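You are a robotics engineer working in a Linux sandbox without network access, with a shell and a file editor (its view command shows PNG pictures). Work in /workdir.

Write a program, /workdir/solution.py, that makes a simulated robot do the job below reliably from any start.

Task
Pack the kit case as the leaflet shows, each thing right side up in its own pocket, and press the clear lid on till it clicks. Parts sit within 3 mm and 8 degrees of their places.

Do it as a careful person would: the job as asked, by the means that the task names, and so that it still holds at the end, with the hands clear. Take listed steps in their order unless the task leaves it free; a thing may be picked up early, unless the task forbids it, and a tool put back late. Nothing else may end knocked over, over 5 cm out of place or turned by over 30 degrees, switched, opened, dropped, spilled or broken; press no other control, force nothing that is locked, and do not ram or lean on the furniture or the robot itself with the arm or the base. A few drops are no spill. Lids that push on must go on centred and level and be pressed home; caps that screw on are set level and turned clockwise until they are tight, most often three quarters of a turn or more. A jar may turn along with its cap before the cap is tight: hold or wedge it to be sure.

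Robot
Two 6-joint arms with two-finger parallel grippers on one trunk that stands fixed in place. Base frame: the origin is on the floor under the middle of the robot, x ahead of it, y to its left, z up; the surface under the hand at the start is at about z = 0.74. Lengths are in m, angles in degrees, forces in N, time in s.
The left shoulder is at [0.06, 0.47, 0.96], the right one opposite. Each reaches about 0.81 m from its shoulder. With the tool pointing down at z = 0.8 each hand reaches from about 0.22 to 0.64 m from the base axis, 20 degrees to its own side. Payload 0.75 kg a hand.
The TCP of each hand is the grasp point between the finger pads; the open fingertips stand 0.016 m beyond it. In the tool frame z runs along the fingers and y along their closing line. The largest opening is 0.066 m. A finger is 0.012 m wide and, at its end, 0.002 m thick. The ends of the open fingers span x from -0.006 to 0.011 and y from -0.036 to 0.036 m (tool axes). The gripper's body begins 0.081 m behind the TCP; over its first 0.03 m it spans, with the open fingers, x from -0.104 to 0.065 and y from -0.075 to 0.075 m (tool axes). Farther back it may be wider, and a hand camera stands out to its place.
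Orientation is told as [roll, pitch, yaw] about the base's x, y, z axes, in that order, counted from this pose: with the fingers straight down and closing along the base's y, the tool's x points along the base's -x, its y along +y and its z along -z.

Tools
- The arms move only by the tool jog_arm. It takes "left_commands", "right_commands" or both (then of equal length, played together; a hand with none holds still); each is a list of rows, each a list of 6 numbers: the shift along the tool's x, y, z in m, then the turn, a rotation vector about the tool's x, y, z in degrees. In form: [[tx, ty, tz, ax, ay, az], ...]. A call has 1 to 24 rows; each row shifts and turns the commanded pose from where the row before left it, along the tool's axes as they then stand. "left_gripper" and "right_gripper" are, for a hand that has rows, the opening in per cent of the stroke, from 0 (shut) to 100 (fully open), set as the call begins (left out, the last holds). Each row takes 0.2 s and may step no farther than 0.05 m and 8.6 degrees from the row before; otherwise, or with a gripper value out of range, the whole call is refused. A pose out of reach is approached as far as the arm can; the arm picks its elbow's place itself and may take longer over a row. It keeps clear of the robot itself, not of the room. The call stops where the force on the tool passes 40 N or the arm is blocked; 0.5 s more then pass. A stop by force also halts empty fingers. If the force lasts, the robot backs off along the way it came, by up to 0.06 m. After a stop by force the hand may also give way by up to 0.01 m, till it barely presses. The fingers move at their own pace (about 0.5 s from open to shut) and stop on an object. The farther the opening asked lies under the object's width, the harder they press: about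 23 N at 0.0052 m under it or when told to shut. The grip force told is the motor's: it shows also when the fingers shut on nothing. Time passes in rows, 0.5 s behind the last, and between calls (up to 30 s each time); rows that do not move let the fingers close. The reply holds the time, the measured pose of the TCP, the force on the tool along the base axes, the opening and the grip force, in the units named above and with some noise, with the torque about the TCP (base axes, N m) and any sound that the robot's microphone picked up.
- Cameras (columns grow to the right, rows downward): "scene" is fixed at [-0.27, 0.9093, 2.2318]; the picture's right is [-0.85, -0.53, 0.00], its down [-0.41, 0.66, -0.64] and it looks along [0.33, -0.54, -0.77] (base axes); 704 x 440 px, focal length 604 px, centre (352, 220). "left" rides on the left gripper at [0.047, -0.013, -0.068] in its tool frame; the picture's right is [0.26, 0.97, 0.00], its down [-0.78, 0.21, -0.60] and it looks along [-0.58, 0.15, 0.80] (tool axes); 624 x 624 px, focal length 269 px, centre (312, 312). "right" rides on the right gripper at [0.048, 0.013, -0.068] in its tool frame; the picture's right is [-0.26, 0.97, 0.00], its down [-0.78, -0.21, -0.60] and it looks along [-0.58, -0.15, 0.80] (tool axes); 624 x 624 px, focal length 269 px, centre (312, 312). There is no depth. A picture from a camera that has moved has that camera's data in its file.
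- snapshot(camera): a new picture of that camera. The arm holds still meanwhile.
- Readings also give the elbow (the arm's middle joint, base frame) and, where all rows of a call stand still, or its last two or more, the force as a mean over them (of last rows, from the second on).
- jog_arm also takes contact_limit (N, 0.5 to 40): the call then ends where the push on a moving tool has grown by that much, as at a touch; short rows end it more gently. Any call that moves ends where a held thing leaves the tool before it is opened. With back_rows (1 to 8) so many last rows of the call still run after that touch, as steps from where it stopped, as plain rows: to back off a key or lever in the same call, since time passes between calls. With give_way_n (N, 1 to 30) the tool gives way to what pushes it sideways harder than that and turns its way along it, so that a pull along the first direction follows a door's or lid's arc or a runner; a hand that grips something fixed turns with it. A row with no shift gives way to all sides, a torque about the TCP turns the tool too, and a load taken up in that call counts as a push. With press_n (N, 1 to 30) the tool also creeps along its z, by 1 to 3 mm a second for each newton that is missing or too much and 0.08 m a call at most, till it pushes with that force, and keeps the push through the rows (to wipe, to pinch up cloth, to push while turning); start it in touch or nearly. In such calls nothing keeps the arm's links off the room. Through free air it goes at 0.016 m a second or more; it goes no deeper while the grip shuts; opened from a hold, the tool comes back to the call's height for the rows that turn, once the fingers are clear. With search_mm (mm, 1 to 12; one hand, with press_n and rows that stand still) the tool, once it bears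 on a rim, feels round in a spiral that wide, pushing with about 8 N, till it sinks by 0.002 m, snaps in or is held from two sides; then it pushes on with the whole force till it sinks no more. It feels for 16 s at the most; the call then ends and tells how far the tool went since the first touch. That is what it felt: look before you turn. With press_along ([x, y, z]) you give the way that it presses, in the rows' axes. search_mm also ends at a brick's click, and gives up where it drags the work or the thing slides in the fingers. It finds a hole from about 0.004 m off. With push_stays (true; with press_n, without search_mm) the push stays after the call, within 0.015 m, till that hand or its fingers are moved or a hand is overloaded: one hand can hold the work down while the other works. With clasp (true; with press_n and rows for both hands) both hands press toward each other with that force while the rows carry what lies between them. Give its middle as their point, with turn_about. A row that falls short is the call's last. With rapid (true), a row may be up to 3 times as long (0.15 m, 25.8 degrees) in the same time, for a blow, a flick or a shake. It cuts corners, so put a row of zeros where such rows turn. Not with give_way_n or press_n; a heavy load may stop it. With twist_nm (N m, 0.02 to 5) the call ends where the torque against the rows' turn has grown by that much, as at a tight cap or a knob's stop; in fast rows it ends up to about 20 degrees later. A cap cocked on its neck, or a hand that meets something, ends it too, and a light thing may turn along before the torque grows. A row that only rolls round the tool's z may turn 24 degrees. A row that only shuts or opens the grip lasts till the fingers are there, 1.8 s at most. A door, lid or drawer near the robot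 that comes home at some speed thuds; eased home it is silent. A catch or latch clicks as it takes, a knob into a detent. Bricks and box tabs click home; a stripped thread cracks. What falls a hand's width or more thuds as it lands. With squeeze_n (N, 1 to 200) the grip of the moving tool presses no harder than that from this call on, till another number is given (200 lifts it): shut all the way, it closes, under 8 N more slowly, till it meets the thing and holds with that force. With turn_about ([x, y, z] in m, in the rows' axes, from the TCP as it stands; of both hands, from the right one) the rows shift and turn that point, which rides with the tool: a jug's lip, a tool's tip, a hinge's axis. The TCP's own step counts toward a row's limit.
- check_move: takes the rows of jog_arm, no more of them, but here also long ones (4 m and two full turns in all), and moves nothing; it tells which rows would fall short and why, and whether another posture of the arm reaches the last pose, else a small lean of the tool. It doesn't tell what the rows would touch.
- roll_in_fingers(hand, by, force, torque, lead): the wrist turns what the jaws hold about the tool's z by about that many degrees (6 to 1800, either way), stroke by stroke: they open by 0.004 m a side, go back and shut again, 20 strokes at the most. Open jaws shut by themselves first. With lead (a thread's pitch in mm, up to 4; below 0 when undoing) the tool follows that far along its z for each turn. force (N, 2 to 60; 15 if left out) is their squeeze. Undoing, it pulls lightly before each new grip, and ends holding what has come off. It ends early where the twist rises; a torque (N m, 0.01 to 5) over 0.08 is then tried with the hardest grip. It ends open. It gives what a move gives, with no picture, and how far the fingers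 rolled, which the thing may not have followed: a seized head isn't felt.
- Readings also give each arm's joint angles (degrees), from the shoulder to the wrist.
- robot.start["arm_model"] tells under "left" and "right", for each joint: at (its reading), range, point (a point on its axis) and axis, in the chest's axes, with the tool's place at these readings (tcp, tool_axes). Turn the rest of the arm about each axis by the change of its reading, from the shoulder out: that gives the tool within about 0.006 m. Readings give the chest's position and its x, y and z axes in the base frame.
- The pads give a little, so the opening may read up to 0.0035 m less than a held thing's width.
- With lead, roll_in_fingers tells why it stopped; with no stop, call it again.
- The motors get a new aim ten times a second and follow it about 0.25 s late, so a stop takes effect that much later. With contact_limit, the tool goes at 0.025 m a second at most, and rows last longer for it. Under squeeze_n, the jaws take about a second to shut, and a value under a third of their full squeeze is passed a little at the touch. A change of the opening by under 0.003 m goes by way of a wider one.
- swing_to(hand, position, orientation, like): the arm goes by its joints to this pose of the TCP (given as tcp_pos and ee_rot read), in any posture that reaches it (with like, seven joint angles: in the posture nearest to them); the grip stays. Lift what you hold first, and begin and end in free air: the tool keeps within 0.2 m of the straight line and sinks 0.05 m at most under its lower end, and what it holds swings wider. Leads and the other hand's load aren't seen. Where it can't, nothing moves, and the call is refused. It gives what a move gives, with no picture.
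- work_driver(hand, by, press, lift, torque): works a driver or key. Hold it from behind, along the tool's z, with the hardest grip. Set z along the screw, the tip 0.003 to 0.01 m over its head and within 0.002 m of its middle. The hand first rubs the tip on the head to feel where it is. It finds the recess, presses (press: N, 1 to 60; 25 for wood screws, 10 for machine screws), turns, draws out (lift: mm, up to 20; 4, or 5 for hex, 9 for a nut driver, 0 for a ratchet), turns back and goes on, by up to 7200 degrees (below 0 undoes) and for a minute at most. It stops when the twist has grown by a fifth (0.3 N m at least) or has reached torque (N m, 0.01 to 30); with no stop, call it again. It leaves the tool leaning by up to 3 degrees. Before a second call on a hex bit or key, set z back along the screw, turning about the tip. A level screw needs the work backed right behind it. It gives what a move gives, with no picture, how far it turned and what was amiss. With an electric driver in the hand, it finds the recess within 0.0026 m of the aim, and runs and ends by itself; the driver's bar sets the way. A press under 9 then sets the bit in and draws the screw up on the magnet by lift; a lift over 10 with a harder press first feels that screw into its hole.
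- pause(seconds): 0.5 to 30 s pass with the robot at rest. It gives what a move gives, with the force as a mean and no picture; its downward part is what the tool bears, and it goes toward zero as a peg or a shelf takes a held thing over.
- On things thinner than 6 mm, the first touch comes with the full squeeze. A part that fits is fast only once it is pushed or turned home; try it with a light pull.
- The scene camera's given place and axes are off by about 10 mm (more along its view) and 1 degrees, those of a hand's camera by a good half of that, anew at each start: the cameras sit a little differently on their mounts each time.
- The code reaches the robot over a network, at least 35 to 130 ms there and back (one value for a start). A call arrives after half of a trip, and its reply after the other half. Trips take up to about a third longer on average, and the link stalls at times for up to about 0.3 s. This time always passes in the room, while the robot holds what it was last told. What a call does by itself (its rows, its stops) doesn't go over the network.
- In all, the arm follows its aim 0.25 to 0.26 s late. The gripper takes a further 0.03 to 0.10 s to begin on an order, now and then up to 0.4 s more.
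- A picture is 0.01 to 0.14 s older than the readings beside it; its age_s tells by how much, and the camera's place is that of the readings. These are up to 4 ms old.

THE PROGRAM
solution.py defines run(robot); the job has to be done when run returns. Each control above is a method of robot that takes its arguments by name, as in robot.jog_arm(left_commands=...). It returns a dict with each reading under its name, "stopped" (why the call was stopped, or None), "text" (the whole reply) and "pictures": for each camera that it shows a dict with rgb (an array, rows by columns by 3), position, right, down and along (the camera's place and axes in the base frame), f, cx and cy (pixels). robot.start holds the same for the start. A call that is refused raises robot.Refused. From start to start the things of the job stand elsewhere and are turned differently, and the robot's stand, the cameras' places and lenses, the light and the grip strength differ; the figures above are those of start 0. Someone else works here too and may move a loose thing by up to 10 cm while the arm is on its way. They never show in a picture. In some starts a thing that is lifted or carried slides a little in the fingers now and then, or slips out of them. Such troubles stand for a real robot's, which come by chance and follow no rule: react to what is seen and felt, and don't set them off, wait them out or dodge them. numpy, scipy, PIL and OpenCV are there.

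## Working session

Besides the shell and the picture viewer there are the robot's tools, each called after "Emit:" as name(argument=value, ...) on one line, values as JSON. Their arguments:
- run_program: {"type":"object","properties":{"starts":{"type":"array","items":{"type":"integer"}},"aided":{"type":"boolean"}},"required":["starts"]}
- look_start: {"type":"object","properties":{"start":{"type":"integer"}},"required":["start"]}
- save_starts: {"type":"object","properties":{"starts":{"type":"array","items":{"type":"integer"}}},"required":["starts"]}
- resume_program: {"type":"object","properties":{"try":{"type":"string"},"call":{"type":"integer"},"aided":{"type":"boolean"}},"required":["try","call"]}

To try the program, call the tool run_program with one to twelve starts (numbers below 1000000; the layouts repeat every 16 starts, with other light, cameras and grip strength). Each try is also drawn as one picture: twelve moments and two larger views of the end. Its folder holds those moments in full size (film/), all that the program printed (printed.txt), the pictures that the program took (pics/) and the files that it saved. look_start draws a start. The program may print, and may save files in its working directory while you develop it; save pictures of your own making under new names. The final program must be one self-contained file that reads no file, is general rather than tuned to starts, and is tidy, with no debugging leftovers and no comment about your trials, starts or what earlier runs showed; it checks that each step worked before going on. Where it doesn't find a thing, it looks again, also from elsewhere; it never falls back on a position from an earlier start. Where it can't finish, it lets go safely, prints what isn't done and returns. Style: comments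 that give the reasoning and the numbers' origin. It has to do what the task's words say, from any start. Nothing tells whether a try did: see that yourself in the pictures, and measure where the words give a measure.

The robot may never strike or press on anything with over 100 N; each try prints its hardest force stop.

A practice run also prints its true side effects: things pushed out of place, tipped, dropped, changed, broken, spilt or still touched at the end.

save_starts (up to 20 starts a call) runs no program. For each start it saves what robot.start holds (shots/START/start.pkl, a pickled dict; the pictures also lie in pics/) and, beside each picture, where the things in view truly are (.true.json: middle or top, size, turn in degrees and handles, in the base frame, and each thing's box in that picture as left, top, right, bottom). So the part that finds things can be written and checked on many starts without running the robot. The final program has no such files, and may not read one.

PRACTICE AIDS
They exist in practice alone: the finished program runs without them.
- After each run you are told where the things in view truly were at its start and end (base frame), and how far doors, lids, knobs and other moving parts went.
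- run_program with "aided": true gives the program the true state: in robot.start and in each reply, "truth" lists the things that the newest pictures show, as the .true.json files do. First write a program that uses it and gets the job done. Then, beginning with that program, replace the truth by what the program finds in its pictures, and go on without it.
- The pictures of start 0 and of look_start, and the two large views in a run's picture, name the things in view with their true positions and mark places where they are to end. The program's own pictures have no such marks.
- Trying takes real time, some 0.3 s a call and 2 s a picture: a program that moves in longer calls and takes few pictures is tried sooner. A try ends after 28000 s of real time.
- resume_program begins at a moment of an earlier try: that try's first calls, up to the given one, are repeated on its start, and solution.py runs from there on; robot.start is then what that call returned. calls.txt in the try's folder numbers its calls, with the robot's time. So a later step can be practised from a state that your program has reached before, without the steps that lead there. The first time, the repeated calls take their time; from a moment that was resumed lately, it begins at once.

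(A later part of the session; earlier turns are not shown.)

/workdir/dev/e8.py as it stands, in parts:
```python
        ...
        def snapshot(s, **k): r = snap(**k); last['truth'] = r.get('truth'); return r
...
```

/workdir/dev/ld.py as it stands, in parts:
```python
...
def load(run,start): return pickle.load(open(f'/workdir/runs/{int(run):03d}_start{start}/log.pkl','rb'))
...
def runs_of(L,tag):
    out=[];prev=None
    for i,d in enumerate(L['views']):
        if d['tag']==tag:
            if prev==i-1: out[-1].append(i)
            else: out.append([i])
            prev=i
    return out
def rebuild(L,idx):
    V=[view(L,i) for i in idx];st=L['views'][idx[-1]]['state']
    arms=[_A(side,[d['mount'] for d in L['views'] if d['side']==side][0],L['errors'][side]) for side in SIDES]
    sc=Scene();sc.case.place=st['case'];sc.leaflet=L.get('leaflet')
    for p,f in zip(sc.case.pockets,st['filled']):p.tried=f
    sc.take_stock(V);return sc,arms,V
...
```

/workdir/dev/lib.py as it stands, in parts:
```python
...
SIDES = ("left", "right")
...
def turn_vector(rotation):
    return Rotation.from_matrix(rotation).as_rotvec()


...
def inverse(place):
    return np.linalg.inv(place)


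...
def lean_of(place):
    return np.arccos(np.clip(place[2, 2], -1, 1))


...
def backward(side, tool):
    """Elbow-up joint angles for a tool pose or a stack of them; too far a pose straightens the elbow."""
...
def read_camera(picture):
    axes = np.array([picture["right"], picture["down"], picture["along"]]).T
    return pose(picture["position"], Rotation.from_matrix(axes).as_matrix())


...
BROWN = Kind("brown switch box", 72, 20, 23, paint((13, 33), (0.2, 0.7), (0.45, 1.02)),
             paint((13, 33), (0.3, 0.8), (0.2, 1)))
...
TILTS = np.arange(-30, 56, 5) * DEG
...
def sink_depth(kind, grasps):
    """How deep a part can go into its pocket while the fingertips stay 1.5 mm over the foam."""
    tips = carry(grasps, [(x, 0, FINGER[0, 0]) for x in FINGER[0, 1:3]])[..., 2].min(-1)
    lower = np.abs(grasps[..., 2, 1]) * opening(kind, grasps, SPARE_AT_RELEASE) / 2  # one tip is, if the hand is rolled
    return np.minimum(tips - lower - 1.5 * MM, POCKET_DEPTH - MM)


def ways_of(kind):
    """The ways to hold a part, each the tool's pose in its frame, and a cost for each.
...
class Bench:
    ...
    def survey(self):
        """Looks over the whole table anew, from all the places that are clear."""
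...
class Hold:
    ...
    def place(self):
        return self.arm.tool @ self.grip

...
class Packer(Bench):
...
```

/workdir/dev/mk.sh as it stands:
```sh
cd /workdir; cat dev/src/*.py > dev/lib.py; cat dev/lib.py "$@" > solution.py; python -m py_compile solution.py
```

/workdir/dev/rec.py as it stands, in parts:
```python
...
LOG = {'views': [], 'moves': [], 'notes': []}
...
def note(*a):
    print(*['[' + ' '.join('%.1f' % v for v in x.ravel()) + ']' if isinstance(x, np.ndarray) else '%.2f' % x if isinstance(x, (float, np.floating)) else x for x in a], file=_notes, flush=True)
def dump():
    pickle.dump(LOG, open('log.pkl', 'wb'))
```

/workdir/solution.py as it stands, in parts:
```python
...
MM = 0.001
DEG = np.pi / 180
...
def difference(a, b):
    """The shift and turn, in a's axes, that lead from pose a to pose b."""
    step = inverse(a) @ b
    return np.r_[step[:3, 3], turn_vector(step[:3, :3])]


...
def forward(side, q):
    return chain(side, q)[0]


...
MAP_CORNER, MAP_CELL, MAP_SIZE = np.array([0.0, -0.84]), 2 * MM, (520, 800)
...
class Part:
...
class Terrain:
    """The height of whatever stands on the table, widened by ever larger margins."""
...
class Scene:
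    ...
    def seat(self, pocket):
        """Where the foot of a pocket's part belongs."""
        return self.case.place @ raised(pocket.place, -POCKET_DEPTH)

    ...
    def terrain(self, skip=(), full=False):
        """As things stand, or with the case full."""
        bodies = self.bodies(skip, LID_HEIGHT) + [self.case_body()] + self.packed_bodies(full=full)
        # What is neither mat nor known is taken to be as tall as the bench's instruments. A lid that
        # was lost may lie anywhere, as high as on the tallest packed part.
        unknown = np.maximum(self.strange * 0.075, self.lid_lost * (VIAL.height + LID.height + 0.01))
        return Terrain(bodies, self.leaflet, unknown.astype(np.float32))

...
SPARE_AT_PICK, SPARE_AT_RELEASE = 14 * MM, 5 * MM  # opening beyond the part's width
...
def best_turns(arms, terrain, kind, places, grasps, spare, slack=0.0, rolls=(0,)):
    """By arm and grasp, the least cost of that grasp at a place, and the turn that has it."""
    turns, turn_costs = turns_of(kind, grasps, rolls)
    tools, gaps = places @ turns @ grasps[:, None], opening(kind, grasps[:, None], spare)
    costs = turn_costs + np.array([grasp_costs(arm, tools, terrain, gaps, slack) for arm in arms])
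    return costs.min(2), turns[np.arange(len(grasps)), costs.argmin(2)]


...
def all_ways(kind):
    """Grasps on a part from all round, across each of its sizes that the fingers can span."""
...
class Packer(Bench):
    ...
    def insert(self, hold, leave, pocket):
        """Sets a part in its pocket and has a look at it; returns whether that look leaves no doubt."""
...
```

Emit:
resume_program(try="039_start2008", call=178)

```text
start 2008: the program ran to its end; ended at 290 s after 0 calls; force stops 0; side effects: kc brown is still touched; picture: runs/043_start2008/film.png
truly, at the start (base frame, m): kit case middle [0.475, -0.044, 0.751], turned -88.0 degrees; red switch box middle [0.311, -0.128, 0.751], turned -72.0 degrees; brown switch box middle [0.354, -0.477, 0.751], turned 12.0 degrees; blue switch box middle [0.606, -0.178, 0.751], turned 99.0 degrees; white controller pack middle [0.42, -0.223, 0.751], turned 18.0 degrees; white controller pack middle [0.34, -0.333, 0.751], turned 56.0 degrees; purple ball middle [0.565, 0.162, 0.757], turned 53.0 degrees; black ball seat middle [0.451, 0.383, 0.751], turned -177.0 degrees; cable tin middle [0.723, 0.245, 0.752], turned 124.0 degrees; tenting leg middle [0.616, 0.211, 0.757], turned 130.0 degrees; tenting leg middle [0.5, 0.325, 0.757], turned 110.0 degrees; tenting leg middle [0.604, 0.031, 0.757], turned 34.0 degrees; tenting leg middle [0.288, 0.305, 0.757], turned -160.0 degrees; brass knob middle [0.388, 0.296, 0.751], turned 109.0 degrees; brass knob middle [0.492, 0.274, 0.751], turned -162.0 degrees; screw vial middle [0.442, 0.265, 0.76], turned -132.0 degrees
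truly, at the end (base frame, m): kit case middle [0.475, -0.044, 0.751], turned -88.0 degrees; red switch box middle [0.532, 0.044, 0.761], turned -88.0 degrees; brown switch box middle [0.534, -0.041, 0.769], turned -88.0 degrees; blue switch box middle [0.606, -0.178, 0.751], turned 99.0 degrees; white controller pack middle [0.42, -0.223, 0.751], turned 18.0 degrees; white controller pack middle [0.34, -0.333, 0.751], turned 56.0 degrees; purple ball middle [0.565, 0.162, 0.757], turned 53.0 degrees; black ball seat middle [0.451, 0.383, 0.751], turned -177.0 degrees; cable tin middle [0.723, 0.245, 0.752], turned 124.0 degrees; tenting leg middle [0.616, 0.211, 0.757], turned 130.0 degrees; tenting leg middle [0.5, 0.325, 0.757], turned 110.0 degrees; tenting leg middle [0.604, 0.031, 0.757], turned 34.0 degrees; tenting leg middle [0.288, 0.305, 0.757], turned -160.0 degrees; brass knob middle [0.388, 0.296, 0.751], turned 109.0 degrees; brass knob middle [0.492, 0.274, 0.751], turned -162.0 degrees; screw vial middle [0.442, 0.265, 0.76], turned -132.0 degrees
290.2 [[0.5376, -0.0516, 0.7782], [1.8, 21.9, -81.0], [15.1, 9.8, -0.7], [10.46, 7.36, -0.63], 0.034, 0.4, [35.4, 66.7, 0.0, 35.0, 20.3, 67.8, 110.8]]
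```

```bash
cd /workdir && cp dev/final_039.py solution.py; cat runs/039_start2008/pics/199_right.json runs/039_start2008/pics/204_right.json | cut -c1-400
```

```text
{"position": [0.5454, -0.0324, 0.8638], "right": [0.9933, -0.0936, -0.068], "down": [-0.0725, -0.9617, 0.2646], "along": [-0.0902, -0.2579, -0.9619], "f": 269.1, "cx": 312.0, "cy": 312.0, "age_s": 0.029}{"position": [0.5434, -0.0329, 0.8521], "right": [0.9923, -0.0991, -0.0738], "down": [-0.0768, -0.9626, 0.2598], "along": [-0.0968, -0.2522, -0.9628], "f": 269.1, "cx": 312.0, "cy": 312.0, "age_s":
```

```bash
cd /workdir && sh dev/mk.sh && cp dev/final_039.py solution.py && cat > dev/t68.py <<'E'
import sys;sys.path.insert(0,'/workdir/dev')
from ld import *
R=[]
for f in sorted(glob.glob('/workdir/runs/0[23]*_start*/log.pkl')):
    L=pickle.load(open(f,'rb'));M=L['moves']
    for i,m in enumerate(M):
        d=(m['want']-m['q0'])/DEG
        if m['n']==3 and np.abs(np.delete(d,1)).max()<1e-6 and d[1]<0:
            z=lambda q:forward(m['side'],q)[2,3]/MM
            R.append((z(m['got'])-z(m['want']),z(m['want'])-z(m['q0']),f.split('/')[3],m['side'],m['q0']/DEG,(m['got']-m['want'])/DEG,m['bias']/DEG,m['force']))
    del L
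R.sort(key=lambda r:-r[0]);a=np.array([r[0] for r in R]);print(len(R),np.percentile(a,[1,10,50,90,95,99]).round(1))
for r in R[:14]:print('%.1f asked %.1f'%r[:2],r[2],r[3],r[4][1:3].round(),'err',r[5][[1,2,4]],'bias',r[6][[1,2,4]],r[7])
b=np.array([r[6][1] for r in R]);print(np.corrcoef(a,b)[0,1],np.percentile(b,[1,10,50,90,99]))
E
python dev/t68.py
```

```text
141 [-3.3 -1.9 -0.4  1.6  2.3  3.7]
4.3 asked 1.6 032_start84 right [59. 48.] err [-0.47  0.14 -0.33] bias [-0.33  0.39 -0.15] [14.4, 14.3, -0.7]
3.8 asked 1.6 030_start78 right [65. 40.] err [-0.22 -0.29  0.51] bias [-0.58  0.65 -0.1 ] [-7.6, -6.2, -0.4]
3.7 asked 1.1 032_start80 right [49. 70.] err [-0.51  0.23 -0.13] bias [-0.13 -0.02 -0.17] [12.3, 10.8, -2.4]
3.0 asked 2.3 035_start1010 left [63. 41.] err [-0.49  0.42 -0.02] bias [ 0.26 -0.51  0.12] [1.0, -2.8, -1.7]
2.7 asked 1.2 030_start79 right [61. 45.] err [-0.1  -0.33  0.33] bias [ 0.46 -0.61  0.2 ] [-7.8, -8.3, -0.5]
2.3 asked 1.6 038_start1010 right [64. 41.] err [ 0.01 -0.33 -0.16] bias [-0.05 -0.29  0.1 ] [-10.1, -8.3, -0.9]
2.3 asked 0.5 032_start83 right [62. 45.] err [-0.26  0.12  0.05] bias [ 0.08 -0.13 -0.25] [-7.0, -5.2, -1.2]
2.3 asked 0.5 033_start103 right [48. 66.] err [-0.45  0.41 -0.27] bias [-0.19 -0.07 -0.03] [1.6, 1.7, -2.1]
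2.1 asked 1.0 033_start103 right [62. 43.] err [ 0.04 -0.48  0.17] bias [-0.38  0.73 -0.5 ] [-0.3, -0.4, 0.5]
2.1 asked 1.2 033_start100 right [64. 45.] err [-0.11 -0.22  0.08] bias [ 0.4  -0.57  0.24] [-14.3, -18.4, 0.5]
2.0 asked 1.3 030_start79 right [59. 48.] err [-0.2  -0.01  0.34] bias [ 0.02 -0.01  0.17] [-6.5, -9.9, -2.1]
1.7 asked 1.1 033_start103 right [50. 66.] err [ 0.08 -0.52  0.44] bias [-0.22 -0.05 -0.01] [8.0, 12.6, -0.4]
1.7 asked 0.7 033_start100 left [62. 45.] err [-0.14 -0.11  0.38] bias [-0.27  0.29 -0.1 ] [-4.9, 5.0, -2.3]
1.7 asked 1.7 035_start1010 left [62. 46.] err [-0.32  0.25  0.21] bias [-0.04  0.07 -0.29] [-4.6, 4.9, -2.4]
-0.265279650675296 [-0.59 -0.35  0.07  0.5   0.77]
```

```bash
cd /workdir && cat > dev/t69.py <<'E'
import sys;sys.path.insert(0,'/workdir/dev')
from ld import *
run=sys.argv[1];L=load(38,1005)
for n in sys.argv[2:]:
    f=glob.glob(f'/workdir/runs/{run}/pics/{int(n):03d}_[lr]*.json')[0];side='left' if 'left' in f.split('/')[-1] else 'right'
    mount=[d['mount'] for d in L['views'] if d['side']==side][0]
    T=read_camera(json.load(open(f)))@inverse(mount);print(n,side,T[:3,3]/MM,backward(side,T)/DEG)
E
python dev/t69.py 039_start2008 197 199 204 211; sed -n '168,180p' runs/039_start2008/calls.txt | tr '\n' ';'; python - <<'E'
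import sys;sys.path.insert(0,'/workdir/dev')
from ld import *
g,_=ways_of(BROWN);print([(round(t/DEG),round(d/MM,1)) for t,d in zip(TILTS,sink_depth(BROWN,g[:len(TILTS)]))])
E
```

```text
197 right [537.58 -54.07 822.41] [ 35.2   63.98  31.64  19.59  74.47 113.28]
199 right [538.   -52.86 783.29] [ 35.39  66.38  34.38  19.79  69.   111.21]
204 right [535.45 -52.89 771.52] [ 35.42  66.52  36.47  20.49  66.87 110.68]
211 right [539.62 -50.87 832.57] [ 35.43  62.6   32.59  19.37  73.26 113.18]
168 279.4 s jog_arm;169 279.4 s snapshot;170 280.6 s jog_arm;171 282.2 s jog_arm;172 283.4 s jog_arm;173 284.4 s jog_arm;174 284.4 s snapshot;175 286.1 s jog_arm;176 287.6 s jog_arm;177 289.2 s jog_arm;178 290.2 s jog_arm;179 292.0 s jog_arm;180 292.0 s snapshot;[(-30, np.float64(7.5)), (-25, np.float64(7.6)), (-20, np.float64(7.8)), (-15, np.float64(8.1)), (-10, np.float64(8.4)), (-5, np.float64(8.7)), (0, np.float64(9.2)), (5, np.float64(8.7)), (10, np.float64(8.4)), (15, np.float64(8.1)), (20, np.float64(7.8)), (25, np.float64(7.6)), (30, np.float64(7.5)), (35, np.float64(7.4)), (40, np.float64(7.3)), (45, np.float64(7.4)), (50, np.float64(7.5)), (55, np.float64(7.6))]
```

```bash
cd /workdir && cat > dev/t70.py <<'E'
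import sys;sys.path.insert(0,'/workdir/dev')
from ld import *
s=pickle.load(open('/workdir/shots/0/start.pkl','rb'));print([(j['range']) for j in s['arm_model']['right']['joints']] if 'joints' in s['arm_model']['right'] else s['arm_model']['right'].keys())
R=[]
for f in sorted(glob.glob('/workdir/runs/0[23]*_start*/log.pkl')):
    L=pickle.load(open(f,'rb'));M=L['moves']
    for i,m in enumerate(M):
        d=(m['want']-m['q0'])/DEG
        if m['n']==3 and np.abs(np.delete(d,1)).max()<1e-6:
            R.append(np.r_[m['q0'][1:3]/DEG,d[1],((m['got']-m['want'])/DEG)[[1,2,4]],m['bias'][[1,2,4]]/DEG])
    del L
R=np.array(R);np.save('/tmp/sinks.npy',R)
for sgn in (1,-1):
  for lo,hi in ((0,50),(50,58),(58,62),(62,64),(64,65),(65,66),(66,75)):
    a=R[(R[:,0]>=lo)&(R[:,0]<hi)&(R[:,2]*sgn>0)]
    if len(a):print(sgn,lo,hi,len(a),'elbow',a[:,1].mean().round(),'err s',np.percentile(a[:,3],[0,50,100]),'e',np.percentile(a[:,4],[0,50,100]),'w',np.percentile(a[:,5],[0,50,100]))
E
python dev/t70.py
```

```text
dict_keys(['at', 'range', 'point', 'axis', 'slides', 'tcp', 'tool_axes'])
1 0 50 337 elbow 81.0 err s [-0.61 -0.16  0.26] e [-0.63 -0.03  0.53] w [-0.9  -0.07  0.84]
1 50 58 233 elbow 54.0 err s [-0.78 -0.14  0.53] e [-0.9  -0.04  0.83] w [-0.8  -0.02  0.73]
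1 58 62 155 elbow 44.0 err s [-0.69 -0.16  0.38] e [-1.17 -0.07  0.88] w [-1.02 -0.02  1.  ]
1 62 64 50 elbow 40.0 err s [-0.82 -0.1   0.76] e [-1.31 -0.05  0.95] w [-0.63 -0.01  0.87]
1 64 65 10 elbow 40.0 err s [-0.71 -0.36 -0.06] e [-0.91 -0.04  0.93] w [-0.57  0.17  0.64]
1 65 66 3 elbow 39.0 err s [-0.47 -0.36  0.44] e [-1.33  0.1   0.34] w [-0.05  0.04  1.11]
1 66 75 13 elbow 33.0 err s [-5.66 -0.65  0.09] e [-1.24 -0.04  4.39] w [-2.19 -0.03  0.38]
-1 0 50 47 elbow 84.0 err s [-0.51  0.07  0.32] e [-0.52 -0.03  0.41] w [-0.35 -0.03  0.44]
-1 50 58 34 elbow 58.0 err s [-0.17  0.1   0.23] e [-0.48 -0.05  0.41] w [-0.7  -0.02  0.27]
-1 58 62 33 elbow 46.0 err s [-0.47  0.01  0.16] e [-0.43  0.05  0.79] w [-0.59 -0.01  0.5 ]
-1 62 64 16 elbow 42.0 err s [-0.49 -0.    0.19] e [-0.48  0.11  0.78] w [-0.8  -0.02  0.38]
-1 64 65 7 elbow 41.0 err s [-0.5   0.01  0.09] e [-0.33  0.04  0.82] w [-0.65 -0.14  0.51]
-1 65 66 4 elbow 38.0 err s [-0.24 -0.02  0.14] e [-0.34  0.24  0.75] w [-0.57 -0.29  0.09]
```

```bash
cd /workdir && cat > dev/e16.py <<'E'


# for resumed tries: rebuild robot.start, and mark the first TRIED pockets as tried
_init = Packer.__init__
def _i(self, robot):
    s = dict(robot.pause(seconds=0.5))
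    s['pictures'] = {k: robot.snapshot(camera=k)['pictures'][k] for k in SIDES}
    type(robot).start = s
    _init(self, robot)
    for p in self.scene.case.pockets[:TRIED]: p.tried = p.filled = True
Packer.__init__ = _i
_advance = Packer.advance
_first = [1]
def _adv(self):
    if _first: _first.pop(); self.survey()
    if sum(p.filled for p in self.scene.case.pockets) >= UNTIL:
        self.survey(); note('END', [bool(p.filled) for p in self.scene.case.pockets]); self.scene.closed = True; return
    _advance(self)
Packer.advance = _adv
_pm = plan_move
_n = [0]
def plan_move(*a, **k):
    m = _pm(*a, **k)
    if m is None:
        note('NOMOVE', a[2].kind.name, a[2].place[:3, 3] / MM, turn_vector(a[2].place[:3, :3]) / DEG, lean_of(a[2].place) / DEG); _n[0] += 1
        LOG['stuck'] = (a[2].kind.name, a[2].place)
        if _n[0] > 5: raise KeyError
    return m
E
echo "TRIED, UNTIL = 2, 3" > dev/cfg2.py; sh dev/mk.sh dev/rec.py dev/cfg2.py dev/e16.py dev/e8.py; sed -n '205,212p' runs/039_start2008/calls.txt | tr '\n' ';'
```

```text
205 329.9 s jog_arm;206 329.9 s snapshot;207 332.9 s jog_arm;208 333.0 s snapshot;209 336.2 s jog_arm;210 336.3 s snapshot;211 338.9 s jog_arm;212 338.9 s snapshot;
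```

Emit:
resume_program(try="039_start2008", call=190, aided=true)

```text
start 2008: the program ran to its end; ended at 741 s after 221 calls; force stops 0; side effects: none; picture: runs/044_start2008/film.png
truly, at the start (base frame, m): kit case middle [0.475, -0.044, 0.751], turned -88.0 degrees; red switch box middle [0.311, -0.128, 0.751], turned -72.0 degrees; brown switch box middle [0.354, -0.477, 0.751], turned 12.0 degrees; blue switch box middle [0.606, -0.178, 0.751], turned 99.0 degrees; white controller pack middle [0.42, -0.223, 0.751], turned 18.0 degrees; white controller pack middle [0.34, -0.333, 0.751], turned 56.0 degrees; purple ball middle [0.565, 0.162, 0.757], turned 53.0 degrees; black ball seat middle [0.451, 0.383, 0.751], turned -177.0 degrees; cable tin middle [0.723, 0.245, 0.752], turned 124.0 degrees; tenting leg middle [0.616, 0.211, 0.757], turned 130.0 degrees; tenting leg middle [0.5, 0.325, 0.757], turned 110.0 degrees; tenting leg middle [0.604, 0.031, 0.757], turned 34.0 degrees; tenting leg middle [0.288, 0.305, 0.757], turned -160.0 degrees; brass knob middle [0.388, 0.296, 0.751], turned 109.0 degrees; brass knob middle [0.492, 0.274, 0.751], turned -162.0 degrees; screw vial middle [0.442, 0.265, 0.76], turned -132.0 degrees
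truly, at the end (base frame, m): kit case middle [0.475, -0.044, 0.751], turned -88.0 degrees; red switch box middle [0.532, 0.044, 0.761], turned -88.0 degrees; brown switch box middle [0.533, -0.041, 0.767], turned -88.0 degrees; blue switch box middle [0.606, -0.178, 0.751], turned 99.0 degrees; white controller pack middle [0.42, -0.223, 0.751], turned 18.0 degrees; white controller pack middle [0.34, -0.333, 0.751], turned 56.0 degrees; purple ball middle [0.565, 0.162, 0.757], turned 53.0 degrees; black ball seat middle [0.451, 0.383, 0.751], turned -177.0 degrees; cable tin middle [0.723, 0.245, 0.752], turned 124.0 degrees; tenting leg middle [0.616, 0.211, 0.757], turned 130.0 degrees; tenting leg middle [0.5, 0.325, 0.757], turned 110.0 degrees; tenting leg middle [0.604, 0.031, 0.757], turned 34.0 degrees; tenting leg middle [0.288, 0.305, 0.757], turned -160.0 degrees; brass knob middle [0.492, 0.274, 0.751], turned -162.0 degrees; lube pot middle [0.445, 0.139, 0.754], turned 15.0 degrees; clear lid middle [0.585, -0.371, 0.775], turned 170.0 degrees
Taking stock again, because no brown switch box is in reach.
Taking stock again, because no brown switch box is in reach.
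exception
```

```bash
cd /workdir && cp dev/final_039.py solution.py; grep -v "^ *File\|^    " runs/044_start2008/notes.txt | cut -c1-140 | head -20; cat > dev/t71.py <<'E'
import sys;sys.path.insert(0,'/workdir/dev')
from ld import *
L=load(44,2008);sc,arms,V=rebuild(L,runs_of(L,'survey')[0][:16]) if 0 else (None,None,None)
idx=runs_of(L,'survey')[0][:16]
L['views'][idx[-1]]['state']['filled']=[True,True]+[False]*14
sc,arms,V=rebuild(L,idx);P=L['stuck'][1]
part=[p for p in sc.loose if p.kind is BROWN];print([(p.place[:3,3],lean_of(p.place)/DEG) for p in part])
sc.loose=[p for p in sc.loose if p.kind is not BROWN];part=Part(BROWN,P);sc.loose.append(part)
pickle.dump((sc,[(a.side,a.read_mount,a.errors) for a in arms]),open('/tmp/sc44.pkl','wb'))
print('in seat frame',difference(sc.seat(sc.case.pockets[1]),P)*[1e3,1e3,1e3,57.3,57.3,57.3])
g=all_ways(BROWN);T=sc.terrain([part]);free=Terrain([],None,np.zeros(MAP_SIZE[::-1],np.float32))
for name,t in(('real',T),('empty',free)):
  for rolls in((0,),(-8,8),(-16,16),(-24,24),(-32,32)):
    c,_=best_turns(arms,t,BROWN,P,g,SPARE_AT_PICK,rolls=rolls);print(name,rolls,np.isfinite(c).sum(1),c.min(1))
E
python dev/t71.py
```

```text
calibration 8 2.14 0.93
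calibration 16 2.23 1.94
calibration 24 2.23 2.18
   pocket brown switch box False 0.07 0.21 0.22 0.57 [0.5 -3.3 -4.7]
   stock [('brown switch box', 1)]
found 15 True True
find_case 2106 0.87
   pocket brown switch box False 0.08 0.14 0.23 0.48 [0.3 0.5 7.8]
   stock [('brown switch box', 1)]
   fallen brown switch box [54, 55, 56, 57] [532.0 -8.0 774.0] [537.4 -34.5 766.6] lean 35.37 close 0.74 top [1.0 0.3 1.0] merit 0.74 other 
NOMOVE brown switch box [544.1 -34.1 757.3] [-26.9 -28.9 89.5] 35.37
NOMOVE brown switch box [544.1 -34.1 757.3] [-26.9 -28.9 89.5] 35.37
TROUBLE no brown switch box is in reach 
find_case 1613 0.76
   pocket brown switch box False 0.18 0.18 0.32 0.38 [-0.3 -0.5 4.0]
   stock [('brown switch box', 1)]
   fallen brown switch box [74, 75, 76, 77] [532.0 -8.0 774.0] [537.9 -34.3 766.3] lean 35.48 close 0.67 top [1.0 0.3 1.0] merit 0.67 other 
NOMOVE brown switch box [544.6 -33.8 756.9] [-26.6 -29.4 89.9] 35.48
NOMOVE brown switch box [544.6 -33.8 756.9] [-26.6 -29.4 89.9] 35.48
TROUBLE no brown switch box is in reach 
[]
in seat frame [  -1.08    4.82    7.74   -0.23   53.49 -171.7 ]
real (0,) [0 0] [inf inf]
real (-8, 8) [0 0] [inf inf]
real (-16, 16) [0 2] [  inf 13.87]
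real (-24, 24) [12 20] [17.96 17.53]
real (-32, 32) [ 8 16] [24.31 23.46]
empty (0,) [44 58] [0.42 0.41]
empty (-8, 8) [66 80] [6.08 5.95]
empty (-16, 16) [60 80] [11.78 11.66]
empty (-24, 24) [48 82] [17.71 17.41]
empty (-32, 32) [32 54] [23.68 23.29]
```

```bash
cd /workdir && ls && ls dev | head -100 && cmp solution.py dev/final_039.py && wc -l solution.py dev/src/*
```

```text
__pycache__
dev
pics
runs
shots
solution.py
start0
all18.sh
arm.py
cal0.py
calls.sh
cfg.py
cfg2.py
data
e10.py
e11.py
e12.py
e13.py
e14.py
e15.py
e16.py
e2.py
e3.py
e4.py
e5.py
e6.py
e7.py
e8.py
e9.py
ed.py
ends.py
final.sh
final_031.py
final_034.py
final_039.py
ins.py
kin.py
lay.py
ld.py
lib.py
mk.sh
plot.py
rec.py
sheet.py
solution_022.py
src
src_v1
src_v2
src_v3
src_v4
src_v5
src_v6
src_v7
sum.py
t1.py
t10.py
t11.py
t12.py
t13.py
t14.py
t15.py
t16.py
t17.py
t18.py
t19.py
t2.py
t20.py
t21.py
t22.py
t23.py
t24.py
t25.py
t26.py
t27.py
t28.py
t29.py
t3.py
t30.py
t31.py
t32.py
t33.py
t34.py
t35.py
t36.py
t37.py
t38.py
t39.py
t4.py
t40.py
t41.py
t42.py
t43.py
t44.py
t45.py
t45b.py
t46.py
t47.py
t48.py
t49.py
t5.py
t50.py
t51.py
t52.py
t53.py
t54.py
t55.py
t56.py
  2308 solution.py
   202 dev/src/10_base.py
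   176 dev/src/20_arm.py
   183 dev/src/30_view.py
   169 dev/src/40_case.py
   281 dev/src/50_parts.py
   118 dev/src/55_fallen.py
   244 dev/src/60_scene.py
   288 dev/src/70_plan.py
   221 dev/src/80_robot.py
   471 dev/src/90_job.py
  4661 total
```

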